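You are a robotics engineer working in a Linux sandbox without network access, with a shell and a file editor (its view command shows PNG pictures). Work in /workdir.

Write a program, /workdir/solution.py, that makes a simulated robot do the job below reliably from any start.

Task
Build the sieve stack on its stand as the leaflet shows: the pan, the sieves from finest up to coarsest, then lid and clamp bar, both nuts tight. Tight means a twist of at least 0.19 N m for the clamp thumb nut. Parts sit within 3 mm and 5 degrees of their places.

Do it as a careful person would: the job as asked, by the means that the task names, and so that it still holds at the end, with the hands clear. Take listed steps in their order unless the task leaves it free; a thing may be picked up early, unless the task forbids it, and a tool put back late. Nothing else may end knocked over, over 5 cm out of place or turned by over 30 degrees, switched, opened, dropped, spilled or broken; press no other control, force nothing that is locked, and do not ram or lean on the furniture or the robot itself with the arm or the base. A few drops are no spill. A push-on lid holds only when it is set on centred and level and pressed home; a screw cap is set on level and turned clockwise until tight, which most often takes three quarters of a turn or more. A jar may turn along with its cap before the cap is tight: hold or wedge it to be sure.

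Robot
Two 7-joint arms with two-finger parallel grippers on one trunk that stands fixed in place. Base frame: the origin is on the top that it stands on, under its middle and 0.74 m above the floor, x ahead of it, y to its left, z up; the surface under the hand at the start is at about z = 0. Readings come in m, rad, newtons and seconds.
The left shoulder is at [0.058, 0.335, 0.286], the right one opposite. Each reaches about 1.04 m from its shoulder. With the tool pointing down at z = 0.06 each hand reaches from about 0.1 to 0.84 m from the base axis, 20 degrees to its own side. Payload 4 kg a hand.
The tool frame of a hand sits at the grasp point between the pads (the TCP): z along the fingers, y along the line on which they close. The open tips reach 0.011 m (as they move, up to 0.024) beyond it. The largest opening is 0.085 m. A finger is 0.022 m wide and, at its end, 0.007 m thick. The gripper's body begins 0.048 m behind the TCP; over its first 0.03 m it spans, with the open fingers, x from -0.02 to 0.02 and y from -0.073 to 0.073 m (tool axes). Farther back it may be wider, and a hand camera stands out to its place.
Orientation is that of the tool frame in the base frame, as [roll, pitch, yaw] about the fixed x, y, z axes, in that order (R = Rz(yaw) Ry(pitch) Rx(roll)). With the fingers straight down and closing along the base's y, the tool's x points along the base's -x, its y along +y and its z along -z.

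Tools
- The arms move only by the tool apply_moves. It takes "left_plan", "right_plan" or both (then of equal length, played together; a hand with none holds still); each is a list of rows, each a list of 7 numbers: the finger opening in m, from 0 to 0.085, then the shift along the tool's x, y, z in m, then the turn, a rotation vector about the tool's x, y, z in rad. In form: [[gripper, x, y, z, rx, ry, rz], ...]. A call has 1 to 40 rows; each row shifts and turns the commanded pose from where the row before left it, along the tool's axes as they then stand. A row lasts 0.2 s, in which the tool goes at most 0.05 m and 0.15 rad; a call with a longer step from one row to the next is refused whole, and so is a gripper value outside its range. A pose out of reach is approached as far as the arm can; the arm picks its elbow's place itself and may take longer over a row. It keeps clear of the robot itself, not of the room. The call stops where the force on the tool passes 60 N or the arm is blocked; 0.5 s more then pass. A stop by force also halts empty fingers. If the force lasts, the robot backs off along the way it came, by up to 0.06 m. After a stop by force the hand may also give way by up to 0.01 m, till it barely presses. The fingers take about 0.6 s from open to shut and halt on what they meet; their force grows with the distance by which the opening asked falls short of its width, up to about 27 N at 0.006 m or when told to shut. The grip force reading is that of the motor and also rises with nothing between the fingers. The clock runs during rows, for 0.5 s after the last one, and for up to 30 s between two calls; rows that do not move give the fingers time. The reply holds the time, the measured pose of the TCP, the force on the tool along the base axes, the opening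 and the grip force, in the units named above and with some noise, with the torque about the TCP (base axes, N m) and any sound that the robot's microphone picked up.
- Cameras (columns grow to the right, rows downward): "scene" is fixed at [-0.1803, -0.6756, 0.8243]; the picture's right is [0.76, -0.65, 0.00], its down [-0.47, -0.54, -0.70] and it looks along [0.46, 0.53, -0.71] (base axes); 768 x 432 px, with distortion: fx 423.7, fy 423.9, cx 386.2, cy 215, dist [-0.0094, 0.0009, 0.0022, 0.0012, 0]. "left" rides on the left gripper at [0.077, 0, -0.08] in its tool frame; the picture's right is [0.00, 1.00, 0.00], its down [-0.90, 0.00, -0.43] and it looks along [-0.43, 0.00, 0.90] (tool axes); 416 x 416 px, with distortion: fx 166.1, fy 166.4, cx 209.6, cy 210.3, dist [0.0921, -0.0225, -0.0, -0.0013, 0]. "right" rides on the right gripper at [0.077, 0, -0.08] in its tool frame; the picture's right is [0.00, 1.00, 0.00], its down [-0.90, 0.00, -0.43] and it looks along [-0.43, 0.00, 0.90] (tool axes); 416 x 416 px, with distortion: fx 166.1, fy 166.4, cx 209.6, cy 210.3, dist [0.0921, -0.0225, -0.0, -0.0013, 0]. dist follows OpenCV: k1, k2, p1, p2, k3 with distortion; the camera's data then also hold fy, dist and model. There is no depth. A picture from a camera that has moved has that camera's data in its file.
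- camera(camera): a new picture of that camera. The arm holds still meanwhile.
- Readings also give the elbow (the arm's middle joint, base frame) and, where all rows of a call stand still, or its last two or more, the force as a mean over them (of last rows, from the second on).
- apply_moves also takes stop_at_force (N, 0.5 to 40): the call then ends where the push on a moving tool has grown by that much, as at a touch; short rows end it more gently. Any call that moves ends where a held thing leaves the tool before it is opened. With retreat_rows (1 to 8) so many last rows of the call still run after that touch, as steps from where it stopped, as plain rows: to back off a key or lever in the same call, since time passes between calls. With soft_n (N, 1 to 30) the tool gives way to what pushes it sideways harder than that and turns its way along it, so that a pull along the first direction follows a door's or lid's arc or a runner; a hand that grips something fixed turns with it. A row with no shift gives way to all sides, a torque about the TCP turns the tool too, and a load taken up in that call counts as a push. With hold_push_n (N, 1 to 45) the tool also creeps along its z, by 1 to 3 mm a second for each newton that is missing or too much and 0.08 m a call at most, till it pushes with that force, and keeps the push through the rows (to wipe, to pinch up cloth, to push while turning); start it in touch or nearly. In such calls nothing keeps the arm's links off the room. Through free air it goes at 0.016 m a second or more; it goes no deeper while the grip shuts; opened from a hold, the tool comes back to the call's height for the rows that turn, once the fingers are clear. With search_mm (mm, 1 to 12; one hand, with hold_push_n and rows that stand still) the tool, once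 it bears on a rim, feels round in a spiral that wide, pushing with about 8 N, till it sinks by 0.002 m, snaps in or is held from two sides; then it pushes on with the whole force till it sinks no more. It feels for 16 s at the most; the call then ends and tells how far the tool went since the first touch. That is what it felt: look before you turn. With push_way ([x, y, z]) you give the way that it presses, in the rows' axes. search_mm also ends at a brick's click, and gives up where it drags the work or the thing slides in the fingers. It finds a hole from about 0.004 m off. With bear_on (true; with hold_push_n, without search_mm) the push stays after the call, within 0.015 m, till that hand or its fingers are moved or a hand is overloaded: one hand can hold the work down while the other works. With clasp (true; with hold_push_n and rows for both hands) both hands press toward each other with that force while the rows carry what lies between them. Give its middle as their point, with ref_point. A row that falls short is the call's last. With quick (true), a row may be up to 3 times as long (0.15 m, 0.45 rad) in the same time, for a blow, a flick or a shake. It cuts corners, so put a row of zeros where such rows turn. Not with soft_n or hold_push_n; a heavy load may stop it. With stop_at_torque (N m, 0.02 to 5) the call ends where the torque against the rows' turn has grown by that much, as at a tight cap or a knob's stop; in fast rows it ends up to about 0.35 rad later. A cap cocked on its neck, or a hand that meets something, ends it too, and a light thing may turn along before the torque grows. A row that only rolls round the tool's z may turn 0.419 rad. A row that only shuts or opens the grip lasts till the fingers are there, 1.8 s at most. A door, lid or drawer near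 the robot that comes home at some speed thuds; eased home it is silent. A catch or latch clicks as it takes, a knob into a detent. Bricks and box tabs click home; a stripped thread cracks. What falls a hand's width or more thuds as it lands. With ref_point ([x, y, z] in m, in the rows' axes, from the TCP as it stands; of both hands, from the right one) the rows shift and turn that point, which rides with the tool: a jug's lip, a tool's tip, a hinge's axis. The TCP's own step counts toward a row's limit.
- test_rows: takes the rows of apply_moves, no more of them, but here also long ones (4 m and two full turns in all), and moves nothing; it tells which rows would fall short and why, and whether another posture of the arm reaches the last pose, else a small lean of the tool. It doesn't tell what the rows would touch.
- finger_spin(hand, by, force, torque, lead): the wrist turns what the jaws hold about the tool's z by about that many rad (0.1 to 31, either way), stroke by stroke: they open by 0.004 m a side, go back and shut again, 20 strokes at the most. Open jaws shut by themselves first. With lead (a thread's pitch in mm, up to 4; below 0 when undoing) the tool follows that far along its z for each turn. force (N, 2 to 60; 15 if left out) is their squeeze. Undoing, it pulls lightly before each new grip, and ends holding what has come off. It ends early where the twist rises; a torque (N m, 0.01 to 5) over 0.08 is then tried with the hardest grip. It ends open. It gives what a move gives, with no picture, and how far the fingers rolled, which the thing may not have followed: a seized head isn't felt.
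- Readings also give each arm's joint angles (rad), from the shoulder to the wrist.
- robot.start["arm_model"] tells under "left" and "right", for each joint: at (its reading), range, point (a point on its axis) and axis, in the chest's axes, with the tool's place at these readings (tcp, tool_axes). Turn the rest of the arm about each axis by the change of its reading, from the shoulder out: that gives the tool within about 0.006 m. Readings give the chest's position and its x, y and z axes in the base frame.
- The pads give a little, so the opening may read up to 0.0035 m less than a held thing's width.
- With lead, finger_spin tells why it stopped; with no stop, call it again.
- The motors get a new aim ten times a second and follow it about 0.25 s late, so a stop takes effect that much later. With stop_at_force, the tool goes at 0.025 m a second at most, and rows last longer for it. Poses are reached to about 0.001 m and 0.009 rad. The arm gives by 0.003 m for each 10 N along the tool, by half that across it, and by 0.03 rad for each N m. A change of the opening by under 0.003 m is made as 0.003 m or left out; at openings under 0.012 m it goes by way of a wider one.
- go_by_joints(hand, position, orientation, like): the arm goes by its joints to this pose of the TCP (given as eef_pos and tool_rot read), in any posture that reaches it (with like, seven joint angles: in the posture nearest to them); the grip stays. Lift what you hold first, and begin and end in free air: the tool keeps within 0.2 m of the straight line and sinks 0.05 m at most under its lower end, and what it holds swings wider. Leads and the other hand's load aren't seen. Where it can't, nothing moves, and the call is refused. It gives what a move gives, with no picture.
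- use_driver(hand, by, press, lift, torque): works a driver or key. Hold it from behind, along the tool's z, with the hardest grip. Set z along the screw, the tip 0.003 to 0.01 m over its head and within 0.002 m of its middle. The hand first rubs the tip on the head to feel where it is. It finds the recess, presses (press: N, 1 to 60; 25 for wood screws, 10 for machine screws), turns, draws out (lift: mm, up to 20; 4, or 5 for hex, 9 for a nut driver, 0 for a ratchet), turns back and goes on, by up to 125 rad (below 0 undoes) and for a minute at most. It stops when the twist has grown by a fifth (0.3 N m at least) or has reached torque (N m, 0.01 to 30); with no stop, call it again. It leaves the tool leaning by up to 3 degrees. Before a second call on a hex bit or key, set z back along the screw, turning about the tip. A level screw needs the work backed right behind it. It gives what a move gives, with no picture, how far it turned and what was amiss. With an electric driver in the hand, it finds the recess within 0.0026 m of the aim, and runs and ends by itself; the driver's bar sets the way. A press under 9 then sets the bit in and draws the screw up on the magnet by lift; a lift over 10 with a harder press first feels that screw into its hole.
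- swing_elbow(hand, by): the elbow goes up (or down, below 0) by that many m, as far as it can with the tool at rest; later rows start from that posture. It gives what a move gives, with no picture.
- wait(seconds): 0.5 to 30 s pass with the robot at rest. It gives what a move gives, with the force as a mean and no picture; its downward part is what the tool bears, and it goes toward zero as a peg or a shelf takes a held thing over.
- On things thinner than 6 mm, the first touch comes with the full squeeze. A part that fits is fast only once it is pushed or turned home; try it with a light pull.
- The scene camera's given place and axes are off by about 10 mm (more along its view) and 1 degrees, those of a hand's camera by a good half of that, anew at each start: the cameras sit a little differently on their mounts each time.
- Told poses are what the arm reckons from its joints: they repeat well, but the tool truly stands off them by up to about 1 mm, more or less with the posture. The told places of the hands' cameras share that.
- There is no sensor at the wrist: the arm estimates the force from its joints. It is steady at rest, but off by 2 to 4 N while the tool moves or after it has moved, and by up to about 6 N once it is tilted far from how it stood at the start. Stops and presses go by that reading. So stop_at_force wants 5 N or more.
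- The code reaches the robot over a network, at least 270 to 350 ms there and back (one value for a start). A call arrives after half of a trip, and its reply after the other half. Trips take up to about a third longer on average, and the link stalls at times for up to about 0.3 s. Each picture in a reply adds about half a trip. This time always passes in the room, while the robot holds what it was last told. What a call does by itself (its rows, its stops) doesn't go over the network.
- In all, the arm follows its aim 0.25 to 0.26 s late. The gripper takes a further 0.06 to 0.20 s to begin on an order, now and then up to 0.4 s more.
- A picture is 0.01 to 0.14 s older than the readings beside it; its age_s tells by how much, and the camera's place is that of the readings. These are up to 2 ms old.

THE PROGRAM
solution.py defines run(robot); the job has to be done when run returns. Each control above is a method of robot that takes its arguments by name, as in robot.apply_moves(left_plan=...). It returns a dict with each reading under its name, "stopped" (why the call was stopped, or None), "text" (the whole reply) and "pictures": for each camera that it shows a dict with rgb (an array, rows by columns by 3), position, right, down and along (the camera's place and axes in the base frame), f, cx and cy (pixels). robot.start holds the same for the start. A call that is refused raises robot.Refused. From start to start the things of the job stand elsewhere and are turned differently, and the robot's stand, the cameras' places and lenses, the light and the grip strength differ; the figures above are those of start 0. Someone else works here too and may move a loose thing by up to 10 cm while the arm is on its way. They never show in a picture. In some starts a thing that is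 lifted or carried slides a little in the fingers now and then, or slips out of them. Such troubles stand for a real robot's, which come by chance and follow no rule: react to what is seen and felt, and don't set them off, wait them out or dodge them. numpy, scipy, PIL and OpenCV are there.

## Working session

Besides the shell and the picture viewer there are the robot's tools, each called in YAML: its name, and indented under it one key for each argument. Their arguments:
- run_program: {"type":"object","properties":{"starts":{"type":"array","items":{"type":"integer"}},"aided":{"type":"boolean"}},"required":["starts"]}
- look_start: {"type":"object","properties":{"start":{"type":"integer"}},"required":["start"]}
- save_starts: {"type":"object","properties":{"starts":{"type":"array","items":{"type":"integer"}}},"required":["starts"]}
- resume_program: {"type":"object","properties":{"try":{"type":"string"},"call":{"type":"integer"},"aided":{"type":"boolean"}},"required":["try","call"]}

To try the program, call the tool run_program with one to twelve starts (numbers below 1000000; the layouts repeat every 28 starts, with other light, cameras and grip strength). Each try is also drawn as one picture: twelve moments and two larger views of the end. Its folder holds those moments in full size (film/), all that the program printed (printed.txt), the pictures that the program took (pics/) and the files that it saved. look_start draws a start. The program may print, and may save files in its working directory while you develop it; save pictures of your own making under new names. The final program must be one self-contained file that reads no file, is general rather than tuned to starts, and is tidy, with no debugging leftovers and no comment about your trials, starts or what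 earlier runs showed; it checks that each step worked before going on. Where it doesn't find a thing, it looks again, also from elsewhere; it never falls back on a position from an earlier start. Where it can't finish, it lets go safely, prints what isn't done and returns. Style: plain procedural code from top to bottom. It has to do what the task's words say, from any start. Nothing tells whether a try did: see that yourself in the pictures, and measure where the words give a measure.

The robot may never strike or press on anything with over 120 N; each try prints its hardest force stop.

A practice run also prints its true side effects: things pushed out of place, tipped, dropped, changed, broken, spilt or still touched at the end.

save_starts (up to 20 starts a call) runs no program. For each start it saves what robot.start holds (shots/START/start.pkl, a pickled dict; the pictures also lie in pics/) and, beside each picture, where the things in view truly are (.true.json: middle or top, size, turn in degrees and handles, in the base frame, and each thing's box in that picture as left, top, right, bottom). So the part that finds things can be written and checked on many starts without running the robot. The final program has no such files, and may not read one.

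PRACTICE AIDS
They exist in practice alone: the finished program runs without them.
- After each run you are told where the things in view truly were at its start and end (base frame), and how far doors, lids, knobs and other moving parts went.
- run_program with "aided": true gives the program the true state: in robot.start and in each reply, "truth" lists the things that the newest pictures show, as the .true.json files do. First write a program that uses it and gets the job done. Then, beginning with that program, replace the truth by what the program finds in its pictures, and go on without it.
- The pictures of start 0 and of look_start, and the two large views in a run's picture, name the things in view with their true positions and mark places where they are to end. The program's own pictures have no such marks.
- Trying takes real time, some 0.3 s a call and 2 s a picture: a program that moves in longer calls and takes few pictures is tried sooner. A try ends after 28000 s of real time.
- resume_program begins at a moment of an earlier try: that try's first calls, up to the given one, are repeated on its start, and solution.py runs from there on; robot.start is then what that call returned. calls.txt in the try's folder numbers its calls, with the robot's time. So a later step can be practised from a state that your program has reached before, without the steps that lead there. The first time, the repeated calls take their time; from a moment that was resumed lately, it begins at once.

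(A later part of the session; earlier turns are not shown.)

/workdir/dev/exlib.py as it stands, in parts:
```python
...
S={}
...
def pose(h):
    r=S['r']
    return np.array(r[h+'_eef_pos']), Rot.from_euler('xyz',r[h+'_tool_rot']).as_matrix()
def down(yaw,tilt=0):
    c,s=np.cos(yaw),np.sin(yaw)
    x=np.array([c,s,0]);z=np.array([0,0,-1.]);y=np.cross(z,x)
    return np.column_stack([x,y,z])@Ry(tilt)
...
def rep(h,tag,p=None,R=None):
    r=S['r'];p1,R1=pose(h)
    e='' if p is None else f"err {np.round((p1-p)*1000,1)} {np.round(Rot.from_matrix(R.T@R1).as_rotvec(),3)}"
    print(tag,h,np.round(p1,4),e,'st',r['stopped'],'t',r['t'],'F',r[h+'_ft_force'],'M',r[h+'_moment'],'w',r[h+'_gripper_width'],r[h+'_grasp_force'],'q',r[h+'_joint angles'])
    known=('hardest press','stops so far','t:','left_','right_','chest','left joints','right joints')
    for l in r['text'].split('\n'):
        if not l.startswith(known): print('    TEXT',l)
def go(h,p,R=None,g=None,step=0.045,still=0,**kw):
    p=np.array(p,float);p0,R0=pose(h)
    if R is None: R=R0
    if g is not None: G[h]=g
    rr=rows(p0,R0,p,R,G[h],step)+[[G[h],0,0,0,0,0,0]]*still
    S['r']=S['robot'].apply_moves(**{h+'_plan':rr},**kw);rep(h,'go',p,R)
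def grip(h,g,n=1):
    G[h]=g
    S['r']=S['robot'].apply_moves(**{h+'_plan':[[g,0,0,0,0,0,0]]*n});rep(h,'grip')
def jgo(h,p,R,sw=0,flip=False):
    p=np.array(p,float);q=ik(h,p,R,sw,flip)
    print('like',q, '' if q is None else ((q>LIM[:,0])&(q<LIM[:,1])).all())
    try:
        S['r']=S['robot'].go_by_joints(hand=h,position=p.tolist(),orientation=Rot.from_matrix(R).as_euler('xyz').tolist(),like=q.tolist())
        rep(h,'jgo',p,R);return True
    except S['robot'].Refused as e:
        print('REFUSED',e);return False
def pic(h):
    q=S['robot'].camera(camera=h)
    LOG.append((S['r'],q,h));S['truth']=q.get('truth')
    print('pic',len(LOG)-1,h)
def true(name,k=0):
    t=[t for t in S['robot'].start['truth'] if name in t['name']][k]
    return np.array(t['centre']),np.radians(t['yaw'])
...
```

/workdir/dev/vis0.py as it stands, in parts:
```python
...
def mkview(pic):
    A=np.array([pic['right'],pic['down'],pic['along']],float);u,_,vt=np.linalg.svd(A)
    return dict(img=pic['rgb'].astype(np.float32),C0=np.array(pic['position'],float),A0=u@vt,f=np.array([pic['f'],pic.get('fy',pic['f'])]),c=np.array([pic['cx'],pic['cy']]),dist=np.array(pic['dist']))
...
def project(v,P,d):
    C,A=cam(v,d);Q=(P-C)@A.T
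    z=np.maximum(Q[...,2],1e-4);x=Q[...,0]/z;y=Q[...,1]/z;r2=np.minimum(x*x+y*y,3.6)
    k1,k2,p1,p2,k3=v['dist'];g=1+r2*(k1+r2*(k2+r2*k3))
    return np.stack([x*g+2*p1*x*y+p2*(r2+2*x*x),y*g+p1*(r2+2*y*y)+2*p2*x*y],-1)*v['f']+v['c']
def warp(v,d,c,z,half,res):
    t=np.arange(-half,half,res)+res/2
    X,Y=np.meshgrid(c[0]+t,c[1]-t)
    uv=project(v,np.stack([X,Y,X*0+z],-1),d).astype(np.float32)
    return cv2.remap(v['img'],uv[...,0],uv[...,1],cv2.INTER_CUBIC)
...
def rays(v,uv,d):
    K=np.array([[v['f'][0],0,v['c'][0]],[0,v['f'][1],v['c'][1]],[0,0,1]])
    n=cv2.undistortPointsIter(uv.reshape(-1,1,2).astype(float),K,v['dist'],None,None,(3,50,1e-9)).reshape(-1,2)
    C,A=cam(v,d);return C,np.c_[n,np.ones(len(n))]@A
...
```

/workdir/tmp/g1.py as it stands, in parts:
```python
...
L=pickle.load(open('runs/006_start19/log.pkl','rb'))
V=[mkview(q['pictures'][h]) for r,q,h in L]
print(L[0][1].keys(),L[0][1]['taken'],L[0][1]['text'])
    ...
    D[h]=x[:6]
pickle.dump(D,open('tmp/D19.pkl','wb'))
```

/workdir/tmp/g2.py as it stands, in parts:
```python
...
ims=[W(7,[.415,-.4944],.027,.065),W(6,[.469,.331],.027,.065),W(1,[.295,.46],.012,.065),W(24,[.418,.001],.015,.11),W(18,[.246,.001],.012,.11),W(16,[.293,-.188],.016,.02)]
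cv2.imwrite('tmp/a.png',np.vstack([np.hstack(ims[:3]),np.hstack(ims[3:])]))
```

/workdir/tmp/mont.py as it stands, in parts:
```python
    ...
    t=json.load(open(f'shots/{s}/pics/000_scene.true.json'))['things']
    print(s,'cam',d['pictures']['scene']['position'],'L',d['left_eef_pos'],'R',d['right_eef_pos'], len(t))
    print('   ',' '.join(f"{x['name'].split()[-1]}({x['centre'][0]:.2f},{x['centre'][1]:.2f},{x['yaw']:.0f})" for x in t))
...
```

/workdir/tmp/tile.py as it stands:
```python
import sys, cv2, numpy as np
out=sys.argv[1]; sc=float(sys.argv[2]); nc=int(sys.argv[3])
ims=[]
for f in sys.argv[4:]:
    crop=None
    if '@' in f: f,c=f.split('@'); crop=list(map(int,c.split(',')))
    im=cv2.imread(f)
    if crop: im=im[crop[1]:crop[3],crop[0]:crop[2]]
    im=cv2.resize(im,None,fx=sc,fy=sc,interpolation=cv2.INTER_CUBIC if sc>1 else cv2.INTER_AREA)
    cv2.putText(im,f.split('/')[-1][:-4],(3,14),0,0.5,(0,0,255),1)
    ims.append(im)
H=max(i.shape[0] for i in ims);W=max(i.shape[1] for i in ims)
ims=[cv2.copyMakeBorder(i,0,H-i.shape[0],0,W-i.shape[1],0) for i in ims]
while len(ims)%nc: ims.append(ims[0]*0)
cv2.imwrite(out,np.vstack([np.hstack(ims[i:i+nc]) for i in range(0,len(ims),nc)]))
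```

run_program:
  starts: [19]

```text
start 19: the program ran to its end; ended at 41 s after 21 calls; force stops 0; side effects: none; picture: runs/008_start19/film.png
truly, at the start (base frame, m): sieve stand middle [0.418, 0.001, 0.117], turned -90.0 degrees; receiver pan middle [0.414, -0.494, 0.014], turned -142.0 degrees; small test sieve middle [0.258, 0.18, 0.014], turned -92.0 degrees; small test sieve middle [0.4, -0.326, 0.014], turned -85.0 degrees; small test sieve middle [0.292, 0.315, 0.014], turned -101.0 degrees; small test sieve middle [0.12, -0.13, 0.014], turned 21.0 degrees; small test sieve middle [0.469, 0.331, 0.014], turned -173.0 degrees; small test sieve middle [0.207, -0.33, 0.014], turned 12.0 degrees; small test sieve middle [0.39, 0.178, 0.014], turned -90.0 degrees; small test sieve middle [0.392, -0.193, 0.014], turned -94.0 degrees; sieve lid middle [0.295, 0.46, 0.016], turned 2.0 degrees; clamp bar middle [0.246, 0.001, 0.006], turned -91.0 degrees; clamp thumb nut middle [0.293, -0.188, 0.008], turned -96.0 degrees; clamp thumb nut middle [0.119, 0.021, 0.008], turned -172.0 degrees; leaflet middle [0.644, -0.274, 0.133], turned -78.0 degrees
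truly, at the end (base frame, m): sieve stand middle [0.418, 0.001, 0.117], turned -90.0 degrees; receiver pan middle [0.414, -0.494, 0.014], turned -142.0 degrees; small test sieve middle [0.258, 0.18, 0.014], turned -92.0 degrees; small test sieve middle [0.4, -0.326, 0.014], turned -85.0 degrees; small test sieve middle [0.292, 0.315, 0.014], turned -101.0 degrees; small test sieve middle [0.12, -0.13, 0.014], turned 21.0 degrees; small test sieve middle [0.469, 0.331, 0.014], turned -173.0 degrees; small test sieve middle [0.207, -0.33, 0.014], turned 12.0 degrees; small test sieve middle [0.392, -0.193, 0.014], turned -94.0 degrees; sieve lid middle [0.295, 0.46, 0.016], turned 2.0 degrees; clamp bar middle [0.246, 0.001, 0.006], turned -91.0 degrees; clamp thumb nut middle [0.293, -0.188, 0.008], turned -96.0 degrees; clamp thumb nut middle [0.119, 0.021, 0.008], turned -172.0 degrees; leaflet middle [0.644, -0.274, 0.133], turned -78.0 degrees
..........................................................................
....................................................................................................
....................................................................................................
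....................................................................................................
....................................................................................................
....................................................................................................
....................................................................................................
....................................................................................................
....................................................................................................
....................................................................................................
....................................................................................................
....................................................................................................
....................................................................................................
....................................................................................................
....................................................................................................
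....................................................................................................
....................................................................................................
....................................................................................................
....................................................................................................
....................................................................................................
....................................................................................................
....................................................................................................
....................................................................................................
....................................................................................................
....................................................................................................
```

```bash
cd /workdir; cat > tmp/g3.py <<'E'
import sys;sys.path.insert(0,'dev')
from vis0 import *
L=pickle.load(open('runs/008_start19/log.pkl','rb'));D=pickle.load(open('tmp/D19.pkl','rb'))
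ims=[]
for i in (0,2,3,4):
    r,q,h=L[i];v=mkview(q['pictures'][h]);p=np.array(r['right_eef_pos'])
    X,Z=np.meshgrid(np.arange(-.13,.13,.0006),np.arange(.30,-.04,-.0006))
    uv=project(v,np.stack([p[0]+X,p[1]+0*X,p[2]+Z],-1),D['left']).astype(np.float32)
    im=cv2.remap(v['img'],uv[...,0],uv[...,1],cv2.INTER_CUBIC).clip(0,255);im=(255*(im/255)**.7).astype(np.uint8)[...,::-1].copy()
    for k in range(-12,13,2):
        x=int((k*.01+.13)/.0006);cv2.line(im,(x,0),(x,600),(0,0,255) if k==0 else (0,200,0),1) if k%4==0 else 0
    for k in range(-4,30,4):
        y=int((.30-k*.01)/.0006);cv2.line(im,(0,y),(500,y),(0,0,255) if k==0 else (0,200,0),1);cv2.putText(im,str(k),(0,y),0,.4,(0,0,255))
    ims.append(im)
cv2.imwrite('tmp/a.png',np.hstack(ims))
E
python3 tmp/g3.py
```

```text
(no output)
```

View /workdir/tmp/a.png

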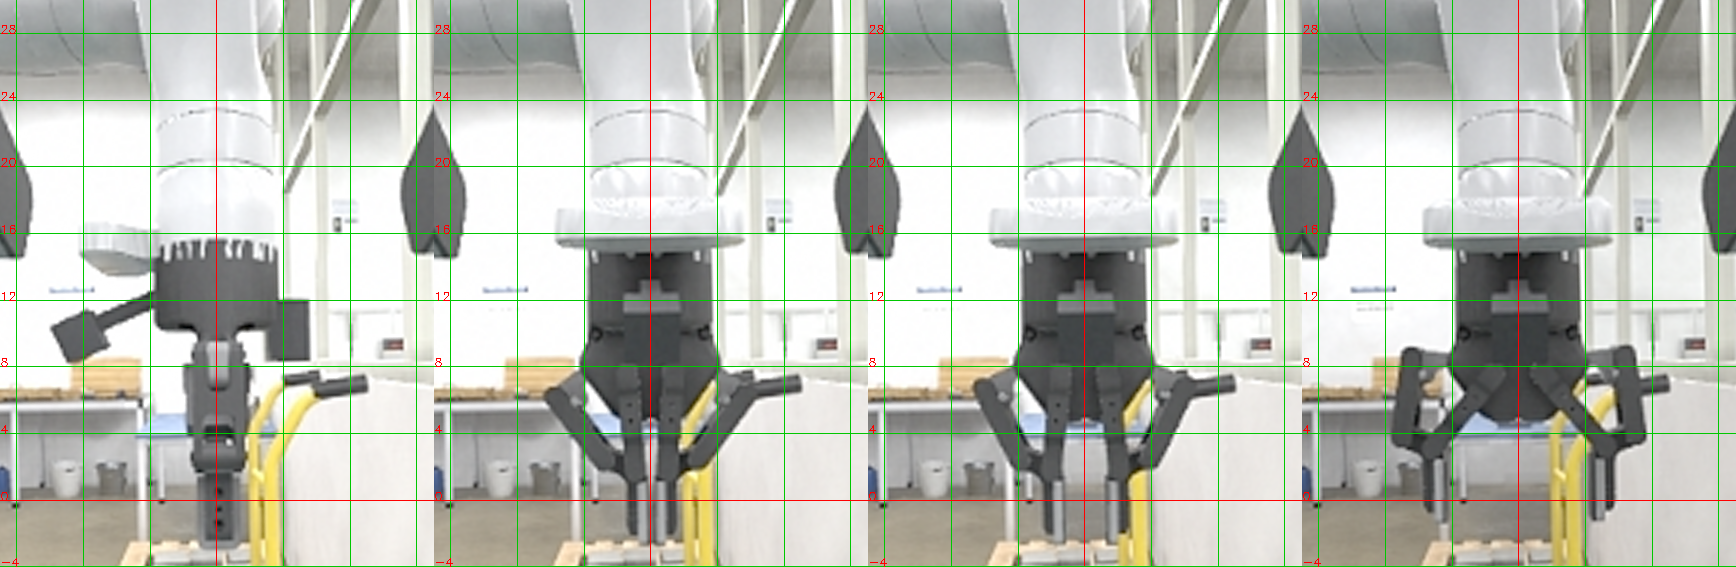

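```bash
cd /workdir
cat > dev/ex5.py <<'E'
def tr(name,k=0):
    pic('scene')
    for t in S['truth']:
        if np.hypot(t['centre'][0]-.418,t['centre'][1])<.05: print('   TRUE',t['name'],t['centre'],t['foot_top_z'],t['tilt'],t['yaw'])
def move(h,c,phi,ztop,off=(0,0),probe=False):
    d=np.radians
    u=np.array([np.cos(phi),np.sin(phi),0]);R=down(phi+np.pi/2)
    p=np.array([c[0],c[1],0])+.0515*u
    jgo(h,p+[0,0,.32],R);go(h,p+[0,0,.10],R,g=.024);go(h,p+[0,0,.036],R,step=.02,still=1);pic(h)
    grip(h,0.0);pic(h);go(h,p+[0,0,.32],R,step=.03);pic(h)
    phi=d(180);u=np.array([np.cos(phi),np.sin(phi),0]);R=down(phi+np.pi/2)
    p=np.array([.418+off[0],.001+off[1],0])+.0515*u
    jgo(h,p+[0,0,.32],R);go(h,p+[0,0,ztop+.036+.02],R,step=.03,still=2);pic(h)
    go(h,p+[0,0,ztop+.036+.004],R,step=.01,still=2);pic(h)
    go(h,p+[0,0,ztop+.036-.012],R,step=.002,stop_at_force=6)
    S['r']=S['robot'].wait(seconds=.5);rep(h,'wait');tr('');pic(h)
    if probe:
        z=pose(h)[0][2]+.003
        for dd in ([0,0],[.001,0],[.002,0],[.003,0],[0,0],[-.001,0],[-.002,0],[-.003,0],[0,0],[0,.001],[0,.002],[0,.003],[0,0]):
            go(h,[p[0]+dd[0],p[1]+dd[1],z],R,still=3)
        go(h,[p[0],p[1],z-.003],R,still=3)
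    grip(h,.02);go(h,p+[0,0,.32],R,step=.03);tr('')
def main():
    go('left',[.40,.35,.36])
    move('right',true('pan')[0],np.radians(180),.012,probe=True)
    move('right',true('sieve',1)[0],np.radians(180),.034,probe=True)
    move('right',true('sieve',7)[0],np.radians(0),.056,off=(.002,0))
    print(('.'*100+'\n')*30)
E
cat dev/exlib.py dev/ex5.py > solution.py
```

```text
(no output)
```

run_program:
  starts: [19]
  aided: true

```text
start 19: the program ran to its end; ended at 162 s after 89 calls; force stops 0; side effects: none; picture: runs/009_start19/film.png
truly, at the start (base frame, m): sieve stand middle [0.418, 0.001, 0.117], turned -90.0 degrees; receiver pan middle [0.414, -0.494, 0.014], turned -142.0 degrees; small test sieve middle [0.258, 0.18, 0.014], turned -92.0 degrees; small test sieve middle [0.4, -0.326, 0.014], turned -85.0 degrees; small test sieve middle [0.292, 0.315, 0.014], turned -101.0 degrees; small test sieve middle [0.12, -0.13, 0.014], turned 21.0 degrees; small test sieve middle [0.469, 0.331, 0.014], turned -173.0 degrees; small test sieve middle [0.207, -0.33, 0.014], turned 12.0 degrees; small test sieve middle [0.39, 0.178, 0.014], turned -90.0 degrees; small test sieve middle [0.392, -0.193, 0.014], turned -94.0 degrees; sieve lid middle [0.295, 0.46, 0.016], turned 2.0 degrees; clamp bar middle [0.246, 0.001, 0.006], turned -91.0 degrees; clamp thumb nut middle [0.293, -0.188, 0.008], turned -96.0 degrees; clamp thumb nut middle [0.119, 0.021, 0.008], turned -172.0 degrees; leaflet middle [0.644, -0.274, 0.133], turned -78.0 degrees
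truly, at the end (base frame, m): sieve stand middle [0.418, 0.001, 0.117], turned -90.0 degrees; receiver pan middle [0.418, 0.001, 0.028], turned -140.0 degrees; small test sieve middle [0.419, 0.0, 0.048], turned -94.0 degrees; small test sieve middle [0.4, -0.326, 0.014], turned -85.0 degrees; small test sieve middle [0.292, 0.315, 0.014], turned -101.0 degrees; small test sieve middle [0.12, -0.13, 0.014], turned 21.0 degrees; small test sieve middle [0.469, 0.331, 0.014], turned -173.0 degrees; small test sieve middle [0.207, -0.33, 0.014], turned 12.0 degrees; small test sieve middle [0.42, 0.001, 0.068], turned 90.0 degrees; small test sieve middle [0.392, -0.193, 0.014], turned -94.0 degrees; sieve lid middle [0.295, 0.46, 0.016], turned 2.0 degrees; clamp bar middle [0.246, 0.001, 0.006], turned -91.0 degrees; clamp thumb nut middle [0.293, -0.188, 0.008], turned -96.0 degrees; clamp thumb nut middle [0.119, 0.021, 0.008], turned -172.0 degrees
..........................................................................
....................................................................................................
....................................................................................................
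....................................................................................................
....................................................................................................
....................................................................................................
....................................................................................................
....................................................................................................
....................................................................................................
....................................................................................................
....................................................................................................
....................................................................................................
....................................................................................................
....................................................................................................
....................................................................................................
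....................................................................................................
....................................................................................................
....................................................................................................
....................................................................................................
....................................................................................................
....................................................................................................
....................................................................................................
....................................................................................................
....................................................................................................
....................................................................................................
```

```bash
cd /workdir; grep -v -e '^like' -e '^\.\.\.' -e '^pic' runs/009_start19/printed.txt | sed -e 's/ q \[.*//; s/st None //; s/ right//' | cut -c1-200; cd runs/009_start19/pics; python3 ../../../tmp/tile.py /workdir/tmp/a.png 0.75 6 $(ls *right.png | tail -n +2)
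```

```text
go left [0.4002 0.3501 0.3599] err [ 0.2  0.1 -0.1] [-0.    -0.002 -0.   ] t 2.2 F [1.7, -1.6, 0.9] M [0.37, 0.06, 0.07] w 0.0853 0.1
jgo [ 0.3625 -0.494   0.32  ] err [0. 0. 0.] [-0.004 -0.001 -0.002] t 13.6 F [1.3, -0.2, -0.1] M [0.23, 0.13, 0.19] w 0.0853 0.1
go [ 0.3636 -0.4939  0.1001] err [1.1 0.1 0.1] [ 0.002  0.002 -0.002] t 15.5 F [-0.1, -0.9, -0.1] M [0.18, -0.07, 0.05] w 0.0235 0.1
go [ 0.3624 -0.494   0.0358] err [-0.1  0.  -0.2] [ 0.002  0.002 -0.002] t 17.3 F [1.0, -0.7, 0.4] M [0.4, 0.08, 0.22] w 0.0235 0.0
grip [ 0.3624 -0.494   0.0358]  t 19.3 F [1.0, -0.3, 0.7] M [0.31, 0.06, 0.21] w 0.0044 37.1
go [ 0.3615 -0.4943  0.3206] err [-1.  -0.3  0.6] [ 0.001  0.002 -0.002] t 22.8 F [0.1, -1.6, -3.1] M [0.29, 0.09, 0.08] w 0.0044 37.2
jgo [0.3667 0.0009 0.3201] err [ 0.2 -0.1  0.1] [-0.001 -0.005 -0.002] t 28.2 F [1.7, -4.4, -0.3] M [0.93, 0.26, 0.28] w 0.0044 37.0
go [ 0.3665 -0.0001  0.0681] err [ 0.  -1.1  0.1] [ 0.002  0.002 -0.002] t 31.4 F [0.5, -2.1, 0.1] M [0.34, 0.19, 0.1] w 0.0044 37.2
go [0.3668 0.0014 0.0527] err [0.3 0.4 0.7] [ 0.004 -0.    -0.004] t 33.6 F [3.0, -1.2, 0.8] M [0.56, 0.2, 0.22] w 0.0044 36.8
go [0.3667 0.0013 0.05  ] err [ 0.2  0.3 14. ] [ 0.004 -0.002 -0.004] st stopped in row 4 (right hand): the force on the tool changed by as much as was asked; the commanded pose now lies on the row's 
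    TEXT stopped in row 4 (right hand): the force on the tool changed by as much as was asked; the commanded pose now lies on the row's line, as far along as the tool got
wait [0.3668 0.0016 0.0502]  t 37.1 F [3.6, -0.9, 1.6] M [0.62, 0.12, 0.23] w 0.0044 38.0
   TRUE sieve stand [0.418, 0.001, 0.117] [0.0, 0.234] 0 -90.0
   TRUE receiver pan [0.418, 0.001, 0.028] [0.014, 0.041] 0 -142.0
go [0.3669 0.0015 0.0527] err [ 0.4  0.5 -0.5] [-0.    -0.002 -0.002] t 39.8 F [4.1, -0.9, -1.4] M [0.58, 0.11, 0.29] w 0.0044 36.9
go [0.367  0.0013 0.053 ] err [-0.5  0.3 -0.2] [-0.002 -0.004 -0.004] t 41.5 F [3.3, 0.1, -1.0] M [0.58, 0.18, 0.3] w 0.0044 36.3
go [0.3677 0.0004 0.0541] err [-0.8 -0.6  0.9] [-0.001  0.009  0.001] t 43.1 F [1.8, 0.6, 1.1] M [0.35, 0.26, 0.27] w 0.0044 37.3
go [0.3685 0.0007 0.0534] err [-1.  -0.3  0.2] [0.004 0.002 0.007] t 44.8 F [-0.4, 0.5, 3.0] M [0.39, 0.17, 0.32] w 0.0044 36.8
go [0.3679 0.001  0.0528] err [ 1.4 -0.  -0.4] [-0.002  0.    -0.006] t 46.4 F [1.9, -0.4, 2.2] M [0.31, 0.31, 0.32] w 0.0044 37.1
go [0.3663 0.0006 0.0539] err [ 0.8 -0.4  0.7] [0.001 0.    0.   ] t 48.1 F [5.2, -0.6, 1.6] M [0.31, 0.32, 0.36] w 0.0044 37.3
go [0.3656 0.001  0.054 ] err [ 1.1 -0.   0.8] [0.004 0.002 0.   ] t 49.7 F [6.1, -0.6, 1.8] M [0.23, 0.36, 0.3] w 0.0044 36.7
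go [0.3655 0.001  0.054 ] err [ 2.  -0.   0.8] [ 0.004 -0.005  0.002] t 51.5 F [8.8, -1.5, 3.9] M [0.3, 0.19, 0.31] w 0.0044 37.3
go [0.3657 0.001  0.054 ] err [-0.8 -0.   0.8] [ 0.001 -0.004  0.001] t 53.1 F [7.9, -1.1, 6.1] M [0.26, 0.27, 0.29] w 0.0044 37.3
go [0.3661 0.0017 0.0532] err [-0.4 -0.3 -0. ] [ 0.001 -0.002  0.001] t 54.8 F [7.5, -1.7, 6.9] M [0.27, 0.28, 0.3] w 0.0044 36.7
go [0.3666 0.0029 0.0507] err [ 0.1 -0.1 -2.5] [0.002 0.003 0.003] t 56.5 F [8.0, -1.7, 2.1] M [0.41, 0.29, 0.26] w 0.0044 36.7
go [0.3667 0.0027 0.0517] err [ 0.2 -1.3 -1.5] [-0.005  0.004  0.002] t 58.1 F [8.2, -2.3, -1.7] M [0.37, 0.25, 0.2] w 0.0044 37.6
go [0.3651 0.0019 0.055 ] err [-1.4  0.9  1.8] [-0.004  0.002 -0.005] t 59.8 F [6.2, -3.1, 2.4] M [0.41, 0.54, 0.12] w 0.0044 37.0
go [0.3665 0.0019 0.0501] err [ 0.   0.9 -0.1] [ 0.006 -0.009  0.002] t 61.5 F [6.9, -0.8, 3.1] M [0.52, 0.43, 0.23] w 0.0044 37.3
grip [0.3665 0.0018 0.05  ]  t 63.6 F [3.3, -1.8, 1.9] M [0.44, 0.51, 0.18] w 0.0199 0.0
go [0.3679 0.0028 0.3195] err [ 1.4  1.8 -0.5] [-0.011 -0.     0.001] t 66.6 F [0.1, -2.3, -0.3] M [0.35, -0.08, 0.16] w 0.0199 0.0
   TRUE sieve stand [0.418, 0.001, 0.117] [0.0, 0.234] 0 -90.0
   TRUE receiver pan [0.418, 0.001, 0.028] [0.014, 0.041] 0 -142.0
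jgo [0.2058 0.1802 0.3199] err [-0.7  0.2 -0.1] [-0.002  0.002  0.003] t 69.5 F [0.4, -2.1, 0.4] M [0.44, -0.01, 0.24] w 0.0199 0.0
go [0.2075 0.1805 0.0995] err [ 1.   0.5 -0.5] [ 0.001 -0.002 -0.006] t 71.4 F [-0.2, -4.3, 0.8] M [0.61, 0.02, 0.06] w 0.0239 0.0
go [0.2062 0.1797 0.0366] err [-0.3 -0.3  0.6] [0.    0.002 0.003] t 73.3 F [1.3, -2.6, 2.0] M [0.55, 0.14, 0.23] w 0.0239 0.1
grip [0.2061 0.1796 0.0368]  t 75.3 F [1.2, -3.2, 2.0] M [0.63, 0.11, 0.21] w 0.0048 37.7
go [0.2058 0.1789 0.3195] err [-0.7 -1.1 -0.5] [-0.002  0.002  0.003] t 78.7 F [-0.2, -1.7, -1.1] M [0.45, -0.06, 0.2] w 0.0048 37.7
jgo [0.3667 0.0003 0.3202] err [ 0.2 -0.7  0.2] [0.    0.002 0.005] t 81.5 F [0.2, 0.7, -0.3] M [0.03, 0.06, 0.05] w 0.0048 37.2
go [0.3661 0.0015 0.0895] err [-0.4  0.5 -0.5] [ 0.    -0.003 -0.006] t 84.3 F [-0.1, -3.1, 0.5] M [0.69, 0.11, 0.08] w 0.0048 37.9
go [0.367  0.001  0.0739] err [ 0.5 -0.  -0.1] [ 0.    -0.003 -0.006] t 86.5 F [-0.1, -4.0, 1.0] M [0.76, -0.05, 0.16] w 0.0048 37.9
go [0.3668 0.0018 0.0706] err [ 0.3  0.8 12.6] [0.006 0.002 0.003] st stopped in row 5 (right hand): the force on the tool changed by as much as was asked; the commanded pose now lies on the row's lin
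    TEXT stopped in row 5 (right hand): the force on the tool changed by as much as was asked; the commanded pose now lies on the row's line, as far along as the tool got
wait [0.3668 0.0018 0.0706]  t 90.2 F [-0.4, -4.4, 2.2] M [0.87, -0.07, 0.16] w 0.0048 37.5
   TRUE sieve stand [0.418, 0.001, 0.117] [0.0, 0.234] 0 -90.0
   TRUE receiver pan [0.418, 0.001, 0.028] [0.014, 0.041] 0 -142.0
   TRUE small test sieve [0.418, 0.001, 0.048] [0.034, 0.061] 0 -94.0
go [0.3663 0.0012 0.0733] err [-0.2  0.2 -0.3] [-0.009  0.002  0.003] t 93.0 F [-0.2, -2.7, 0.4] M [0.73, -0.12, 0.11] w 0.0048 38.0
go [0.3669 0.0007 0.074 ] err [-0.6 -0.3  0.4] [ 0.002 -0.    -0.006] t 94.6 F [-0.5, -3.1, -0.1] M [0.57, -0.02, 0.17] w 0.0048 37.1
go [0.3685 0.0009 0.0735] err [ 0.  -0.1 -0.1] [0.    0.    0.002] t 96.3 F [-1.3, -2.9, 0.0] M [0.62, -0.04, 0.19] w 0.0048 37.9
go [0.3694 0.0012 0.074 ] err [-0.1  0.2  0.4] [-0.002 -0.     0.002] t 98.0 F [-2.7, -2.3, 0.0] M [0.63, -0.04, 0.17] w 0.0048 37.9
go [0.3675 0.0005 0.0729] err [ 1.  -0.5 -0.7] [-0.001 -0.     0.003] t 99.7 F [0.2, -2.4, -0.7] M [0.53, 0.07, 0.15] w 0.0048 37.4
go [0.3654 0.0011 0.0735] err [-0.1  0.1 -0.1] [-0.001  0.    -0.007] t 101.3 F [1.6, -2.6, -0.4] M [0.65, 0.1, 0.18] w 0.0048 37.7
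go [0.3653 0.0012 0.074 ] err [0.8 0.2 0.4] [ 0.002 -0.002  0.001] t 103.0 F [2.7, -2.1, -2.0] M [0.69, -0.05, 0.19] w 0.0048 37.5
go [0.3645 0.001  0.0739] err [ 1.  -0.   0.3] [ 0.004 -0.004  0.001] t 104.6 F [3.6, -2.2, -1.1] M [0.67, -0.04, 0.21] w 0.0048 37.3
go [0.3653 0.001  0.0739] err [-1.2 -0.   0.3] [-0.     0.002  0.   ] t 106.2 F [2.6, -1.6, -0.2] M [0.75, 0.02, 0.18] w 0.0048 37.7
go [0.3653 0.0018 0.0728] err [-1.2 -0.2 -0.8] [-0.004  0.005  0.001] t 107.9 F [0.6, -2.8, -0.5] M [0.65, 0.07, 0.16] w 0.0048 38.1
go [0.3665 0.0033 0.0736] err [0.  0.3 0. ] [-0.001 -0.003  0.002] t 109.6 F [0.2, -3.4, 0.3] M [0.74, 0.02, 0.13] w 0.0048 37.7
go [0.3673 0.0036 0.0738] err [ 0.8 -0.4  0.2] [ 0.002  0.002 -0.004] t 111.3 F [0.1, -2.8, -1.2] M [0.61, -0.01, 0.04] w 0.0048 38.0
go [0.3663 0.0009 0.0736] err [-0.2 -0.1  0. ] [ 0.002  0.002 -0.004] t 112.9 F [0.3, -0.5, -0.9] M [0.27, 0.0, 0.11] w 0.0048 37.8
go [0.3667 0.0011 0.0708] err [0.2 0.1 0.2] [0.002 0.002 0.003] t 114.5 F [0.6, -1.1, 0.5] M [0.26, 0.02, 0.11] w 0.0048 37.1
grip [0.3667 0.0011 0.0708]  t 115.8 F [0.8, -0.9, 0.8] M [0.2, 0.05, 0.09] w 0.0199 0.1
go [ 0.3664 -0.0004  0.3205] err [-0.1 -1.4  0.5] [-0.002 -0.007  0.003] t 118.4 F [2.5, -2.1, -0.6] M [0.52, 0.39, 0.12] w 0.0199 0.1
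   TRUE sieve stand [0.418, 0.001, 0.117] [0.0, 0.234] 0 -90.0
   TRUE receiver pan [0.417, 0.001, 0.028] [0.014, 0.041] 0 -140.0
   TRUE small test sieve [0.418, 0.0, 0.048] [0.034, 0.061] 0 -94.0
jgo [0.4413 0.1774 0.3205] err [-0.2 -0.6  0.5] [-0.002 -0.004  0.004] t 128.7 F [0.5, -2.2, 1.2] M [0.52, -0.04, 0.12] w 0.0199 0.0
go [0.4411 0.179  0.0986] err [-0.4  1.  -1.4] [ 0.006  0.003 -0.005] t 130.8 F [0.7, -1.4, -1.4] M [0.34, 0.22, 0.03] w 0.0239 0.0
go [0.4417 0.1786 0.0367] err [0.2 0.6 0.7] [-0.002 -0.     0.003] t 132.6 F [-0.3, -0.2, 1.0] M [-0.05, -0.06, 0.14] w 0.0239 0.0
grip [0.4419 0.1787 0.0372]  t 134.6 F [-0.4, -0.3, 0.7] M [-0.09, -0.07, 0.16] w 0.0053 37.5
go [0.4414 0.177  0.3194] err [-0.1 -1.  -0.6] [-0.006  0.    -0.005] t 137.9 F [0.9, -0.9, -1.0] M [0.25, -0.03, 0.14] w 0.0053 38.3
jgo [0.3686 0.0011 0.3198] err [ 0.1  0.1 -0.2] [-0.002 -0.001 -0.004] t 148.2 F [0.5, -3.1, -0.8] M [0.59, 0.1, 0.21] w 0.0053 38.2
go [0.3684 0.0004 0.1117] err [-0.1 -0.6 -0.3] [-0.     0.002  0.003] t 150.9 F [0.1, -3.0, 0.3] M [0.55, -0.03, 0.24] w 0.0053 37.7
go [0.3688 0.0013 0.0962] err [0.3 0.3 0.2] [0.002 0.    0.005] t 153.1 F [0.3, -1.1, 0.1] M [0.21, 0.21, 0.14] w 0.0053 37.8
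go [0.3694 0.0016 0.0912] err [ 0.9  0.6 11.2] [ 0.002 -0.002 -0.004] st stopped in row 6 (right hand): the force on the tool changed by as much as was asked; the commanded pose now lies on the row's 
    TEXT stopped in row 6 (right hand): the force on the tool changed by as much as was asked; the commanded pose now lies on the row's line, as far along as the tool got
wait [0.3694 0.0016 0.0912]  t 156.9 F [0.6, -1.1, 1.4] M [0.26, 0.24, 0.13] w 0.0053 37.4
   TRUE sieve stand [0.418, 0.001, 0.117] [0.0, 0.234] 0 -90.0
   TRUE receiver pan [0.418, 0.001, 0.028] [0.014, 0.041] 0 -140.0
   TRUE small test sieve [0.419, 0.0, 0.048] [0.034, 0.061] 0 -94.0
   TRUE small test sieve [0.42, 0.001, 0.068] [0.054, 0.082] 0 90.0
grip [0.3694 0.0016 0.0912]  t 159.2 F [0.7, -1.3, 1.0] M [0.18, 0.26, 0.15] w 0.0199 0.0
go [0.3673 0.001  0.3201] err [-1.2 -0.   0.1] [0.002 0.002 0.003] t 161.7 F [1.1, -2.0, -0.8] M [0.4, 0.1, 0.07] w 0.0199 0.1
   TRUE sieve stand [0.418, 0.001, 0.117] [0.0, 0.234] 0 -90.0
   TRUE receiver pan [0.418, 0.001, 0.028] [0.014, 0.041] 0 -140.0
   TRUE small test sieve [0.419, 0.0, 0.048] [0.034, 0.061] 0 -94.0
   TRUE small test sieve [0.42, 0.001, 0.068] [0.054, 0.081] 0 90.0
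```

View /workdir/tmp/a.png

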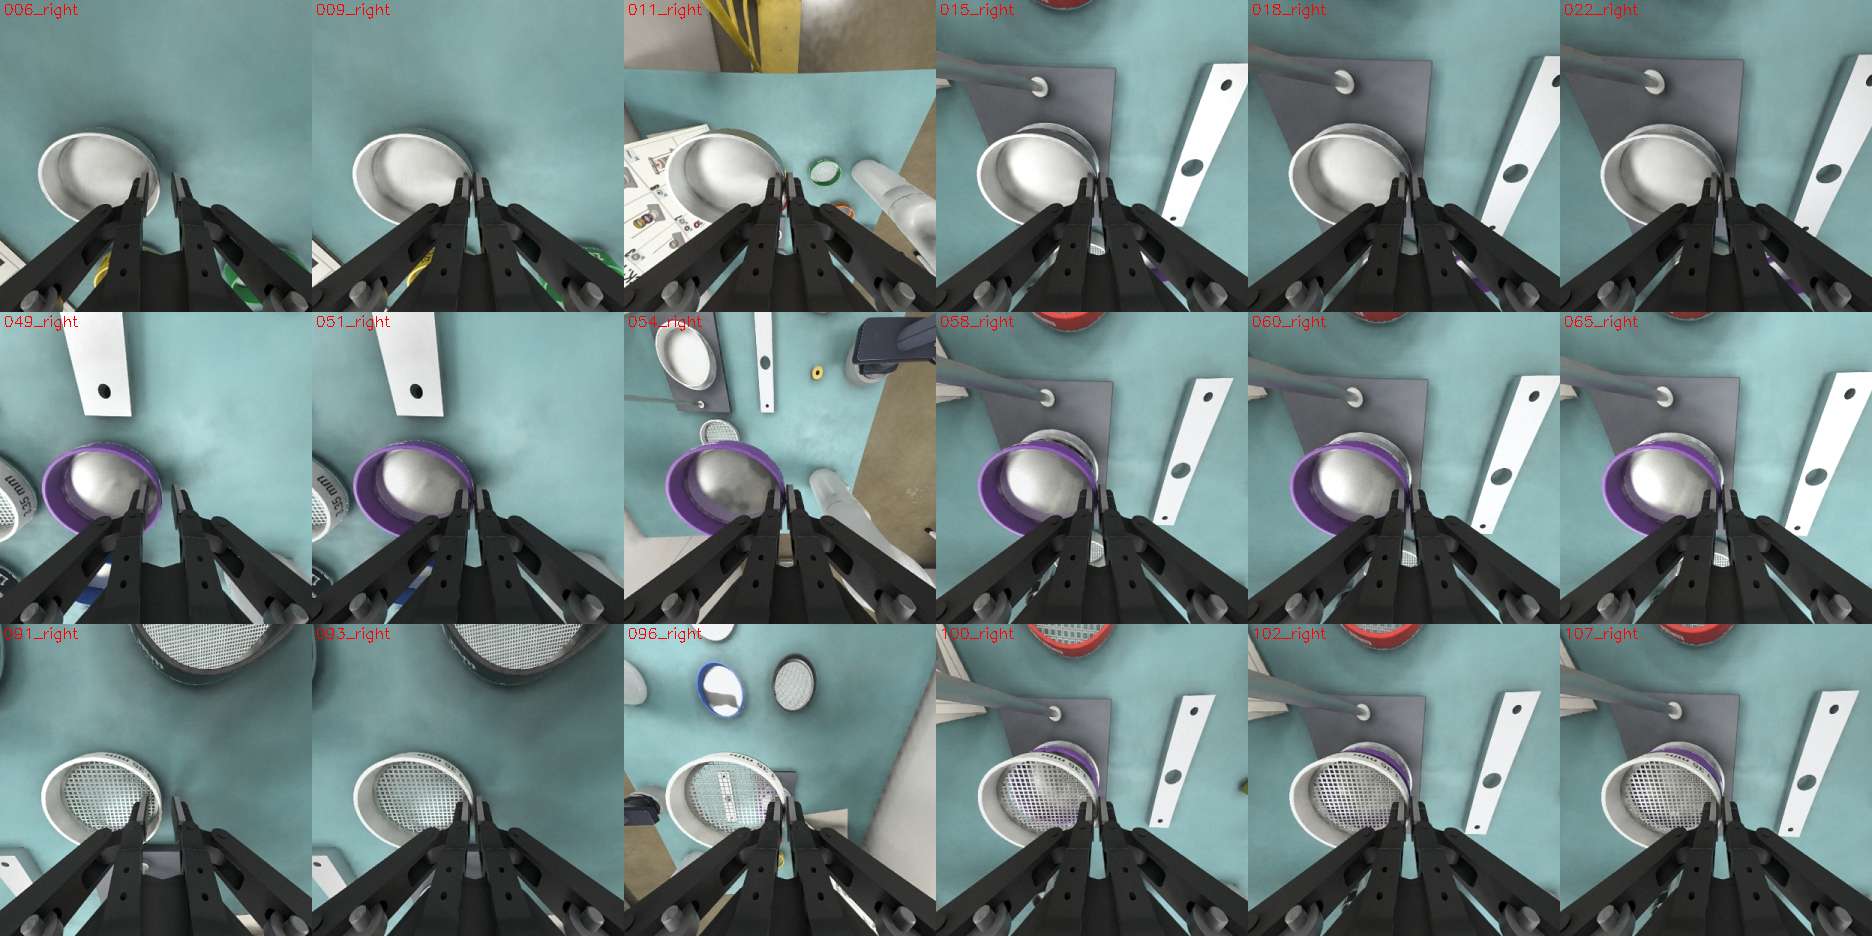

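```bash
cd /workdir
cat > tmp/g4.py <<'E'
import sys;sys.path.insert(0,'dev')
from vis0 import *
import json
def ld(n):
    p=json.load(open(f'runs/005_start1/pics/{n}.json'));p['rgb']=cv2.imread(f'runs/005_start1/pics/{n}.png')[...,::-1];return mkview(p)
a,b=ld('042_right'),ld('045_right');d=np.zeros(6)
def tri(u,v):
    C1,D1=rays(a,np.array([u]),d);C2,D2=rays(b,np.array([v]),d)
    t=np.linalg.lstsq(np.c_[D1[0],-D2[0]],C2-C1,rcond=None)[0];return C1+t[0]*D1[0],C2+t[1]*D2[0]
print(tri((292.5,126.7),(267.5,213.3)),tri((263.3,206.7),(247.5,267.5)))
ims=[]
for v in (a,b):
    im=warp(v,d,[-.03,0],.11,.16,.0008).clip(0,255).astype(np.uint8)[...,::-1].copy()
    for k in range(-16,16,4):
        x=int((k*.01+.03+.16)/.0008);cv2.line(im,(x,0),(x,400),(0,0,255) if k==0 else (0,200,0));y=int((.16-k*.01)/.0008);cv2.line(im,(0,y),(400,y),(0,0,255) if k==0 else (0,200,0))
    ims.append(im)
# side view of mast from scene 9
for s in (9,14):
    q=pickle.load(open(f'shots/{s}/start.pkl','rb'));v=mkview(q['pictures']['scene'])
    X,Z=np.meshgrid(np.arange(-.3,.3,.003),np.arange(1.2,0,-.003)[:400])
    uv=project(v,np.stack([X,0*X,Z],-1),d).astype(np.float32);im=cv2.remap(v['img'],uv[...,0],uv[...,1],cv2.INTER_CUBIC).clip(0,255).astype(np.uint8)[...,::-1].copy()
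    for k in range(0,400,33): cv2.line(im,(0,400-k),(10,400-k),(0,0,255))
    for k in (67,100,133): cv2.line(im,(k,0),(k,400),(0,200,0))
    ims.append(im[:,:200])
row=np.hstack(ims)
tops=[]
for s in (7,26,27,11,0,13):
    q=pickle.load(open(f'shots/{s}/start.pkl','rb'));v=mkview(q['pictures']['scene'])
    im=warp(v,d,[.35,0],0,.9,.0045).clip(0,255).astype(np.uint8)[...,::-1].copy()
    for k in range(-8,13,2):
        x=int((k*.1-.35+.9)/.0045);y=int((.9-k*.1)/.0045);c=(0,0,255) if k==0 else (0,200,0)
        cv2.line(im,(x,0),(x,400),c);cv2.line(im,(0,y),(400,y),c)
    tops.append(im[:400,:400])
cv2.imwrite('tmp/a.png',np.vstack([row[:400,:1200],np.hstack(tops[:3]),np.hstack(tops[3:])]))
E
python3 tmp/g4.py
```

```text
(array([-0.0795, -0.0067,  0.1095]), array([-0.0792, -0.0035,  0.1109])) (array([ 0.0796, -0.0271,  0.0915]), array([ 0.0799, -0.0246,  0.0925]))
```

View /workdir/tmp/a.png

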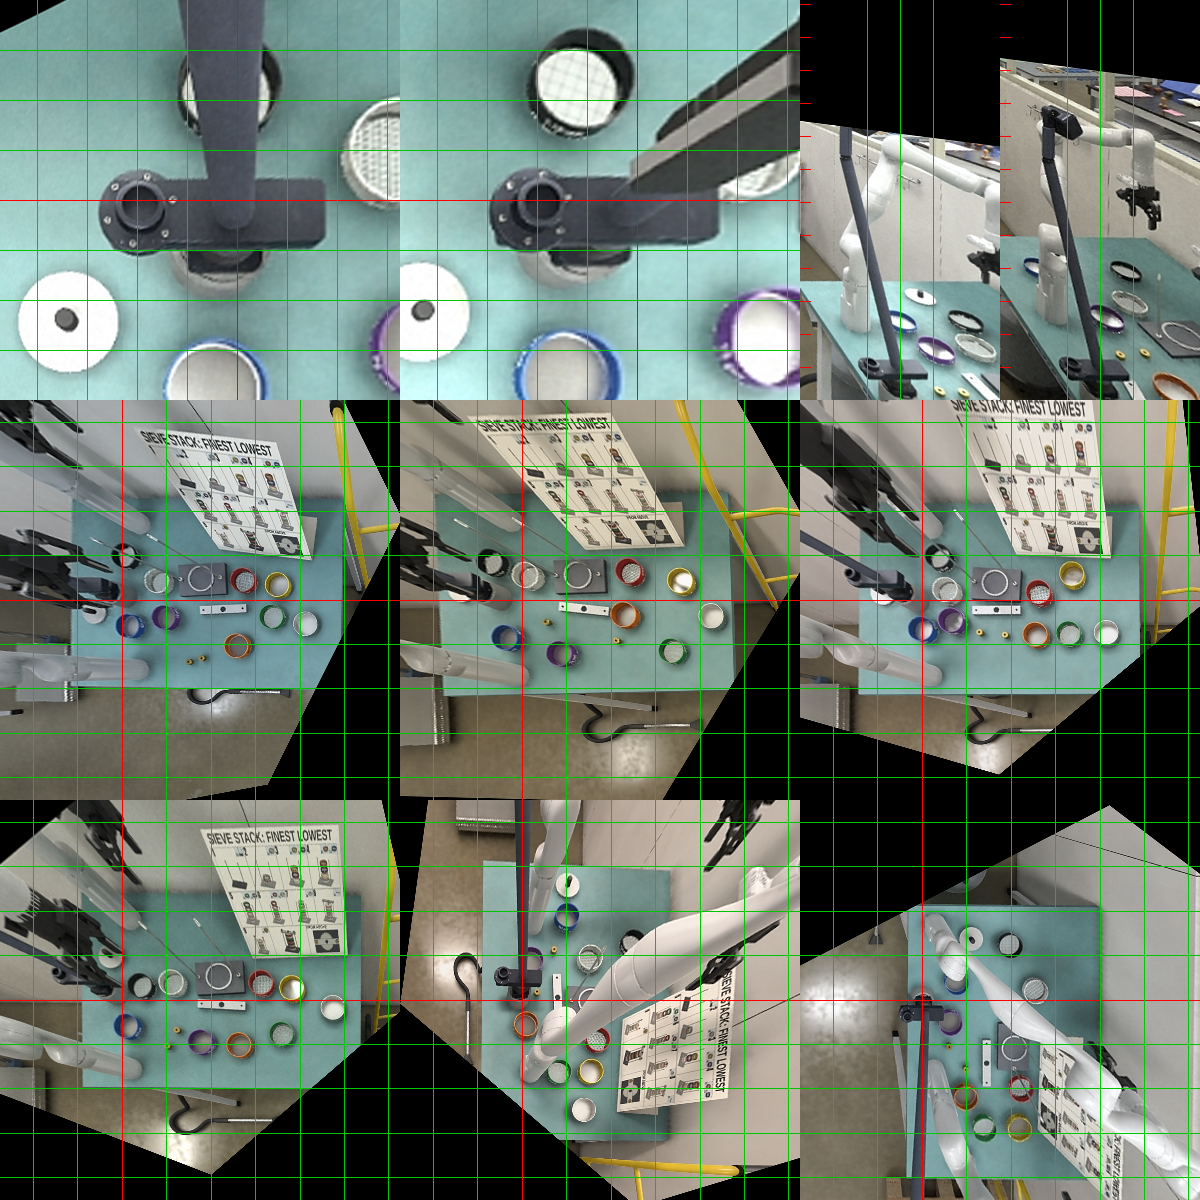

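```bash
cd /workdir
cat > tmp/c1.py <<'E'
import pickle,numpy as np,cv2
ims=[]
for s in range(28):
    d=pickle.load(open(f'shots/{s}/start.pkl','rb'))
    o=[]
    for h in ('left','right'):
        im=d['pictures'][h]['rgb'];f=cv2.GaussianBlur(im.astype(np.float32),(0,0),1.0)+6
        a=np.log(f[...,1]/f[...,0]);b=np.log(f[...,2]/f[...,1])
        m=(a>.12)&(f[...,1]>60)&(np.abs(b)<.3);m[235:]=False
        at,bt=np.median(a[m]),np.median(b[m])
        fm=np.zeros_like(m);fm[370:410,170:250]=True
        o.append(f"{h[0]} a{at:.2f} [{np.percentile(a[m],5):.2f} {np.percentile(a[m],95):.2f}] b{bt:.2f} [{np.percentile(b[m],5):.2f} {np.percentile(b[m],95):.2f}] G{np.median(f[...,1][m]):.0f} fr{m.mean():.2f} palm {np.median(im[fm],0)}")
        if h=='left' and s%2==0 or h=='right' and s%7==1:
            t=(a-at>-.15)&(a-at<.25)&(np.abs(b-bt)<.11)&(f[...,1]>.3*np.median(f[...,1][m]))
            v=im[...,::-1].copy();v[t]=v[t]*[.6,.6,1]+[0,0,0];v[t,2]=200
            ims.append(cv2.resize(v[:330],None,fx=.7,fy=.7,interpolation=cv2.INTER_AREA))
    print(s,' | '.join(o))
cv2.imwrite('tmp/a.png',np.vstack([np.hstack(ims[i:i+6]) for i in (0,6,12)]))
E
python3 tmp/c1.py | awk 'NR%2==1'
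```

```text
0 l a0.15 [0.13 0.19] b-0.05 [-0.06 -0.04] G175 fr0.40 palm [37. 35. 33.] | r a0.19 [0.15 0.23] b-0.04 [-0.05 -0.03] G162 fr0.31 palm [28. 28. 26.]
2 l a0.23 [0.18 0.27] b-0.00 [-0.01 0.01] G198 fr0.37 palm [35.5 38.  37. ] | r a0.19 [0.16 0.24] b-0.03 [-0.04 -0.02] G187 fr0.33 palm [34. 34. 32.]
4 l a0.17 [0.14 0.22] b-0.07 [-0.09 -0.06] G167 fr0.38 palm [32. 32. 29.] | r a0.16 [0.13 0.21] b-0.08 [-0.09 -0.07] G170 fr0.36 palm [33. 31. 27.]
6 l a0.23 [0.18 0.27] b-0.01 [-0.02 0.00] G179 fr0.37 palm [216. 213. 202.] | r a0.15 [0.13 0.21] b-0.06 [-0.07 -0.05] G170 fr0.35 palm [34. 32. 28.]
8 l a0.20 [0.16 0.24] b-0.01 [-0.02 0.00] G161 fr0.35 palm [194. 185. 177.] | r a0.17 [0.14 0.22] b-0.05 [-0.06 -0.04] G166 fr0.34 palm [35. 33. 30.]
10 l a0.24 [0.19 0.28] b-0.00 [-0.01 0.01] G174 fr0.40 palm [30. 32. 31.] | r a0.27 [0.20 0.31] b-0.01 [-0.03 0.00] G150 fr0.37 palm [25. 28. 27.]
12 l a0.24 [0.21 0.28] b-0.00 [-0.01 0.01] G166 fr0.41 palm [28. 30. 30.] | r a0.20 [0.17 0.25] b-0.04 [-0.05 -0.03] G160 fr0.39 palm [30. 30. 28.]
14 l a0.22 [0.19 0.27] b-0.00 [-0.01 0.01] G185 fr0.40 palm [30. 32. 32.] | r a0.22 [0.17 0.27] b-0.00 [-0.02 0.01] G150 fr0.40 palm [21. 22. 21.]
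16 l a0.26 [0.22 0.30] b-0.03 [-0.05 -0.01] G147 fr0.21 palm [153. 152. 135.] | r a0.25 [0.21 0.29] b0.01 [-0.00 0.02] G176 fr0.35 palm [36. 37. 37.]
18 l a0.31 [0.22 0.35] b0.08 [0.07 0.09] G146 fr0.34 palm [34. 37. 40.] | r a0.29 [0.21 0.34] b0.07 [0.06 0.08] G168 fr0.31 palm [39. 43. 46.]
20 l a0.24 [0.19 0.28] b0.01 [-0.00 0.02] G171 fr0.37 palm [32. 35. 35.] | r a0.22 [0.18 0.27] b-0.02 [-0.04 -0.01] G152 fr0.33 palm [31. 33. 31.]
22 l a0.25 [0.20 0.30] b0.05 [0.04 0.06] G159 fr0.33 palm [42. 43. 44.] | r a0.22 [0.19 0.26] b0.03 [0.02 0.04] G199 fr0.33 palm [49. 50. 50.]
24 l a0.20 [0.15 0.24] b-0.04 [-0.06 -0.03] G177 fr0.38 palm [39. 38. 35.] | r a0.21 [0.16 0.26] b-0.02 [-0.04 -0.01] G181 fr0.32 palm [36. 36. 34.]
26 l a0.19 [0.15 0.21] b-0.08 [-0.09 -0.07] G168 fr0.23 palm [40. 38. 34.] | r a0.20 [0.17 0.25] b-0.05 [-0.06 -0.04] G177 fr0.30 palm [39. 39. 36.]
```

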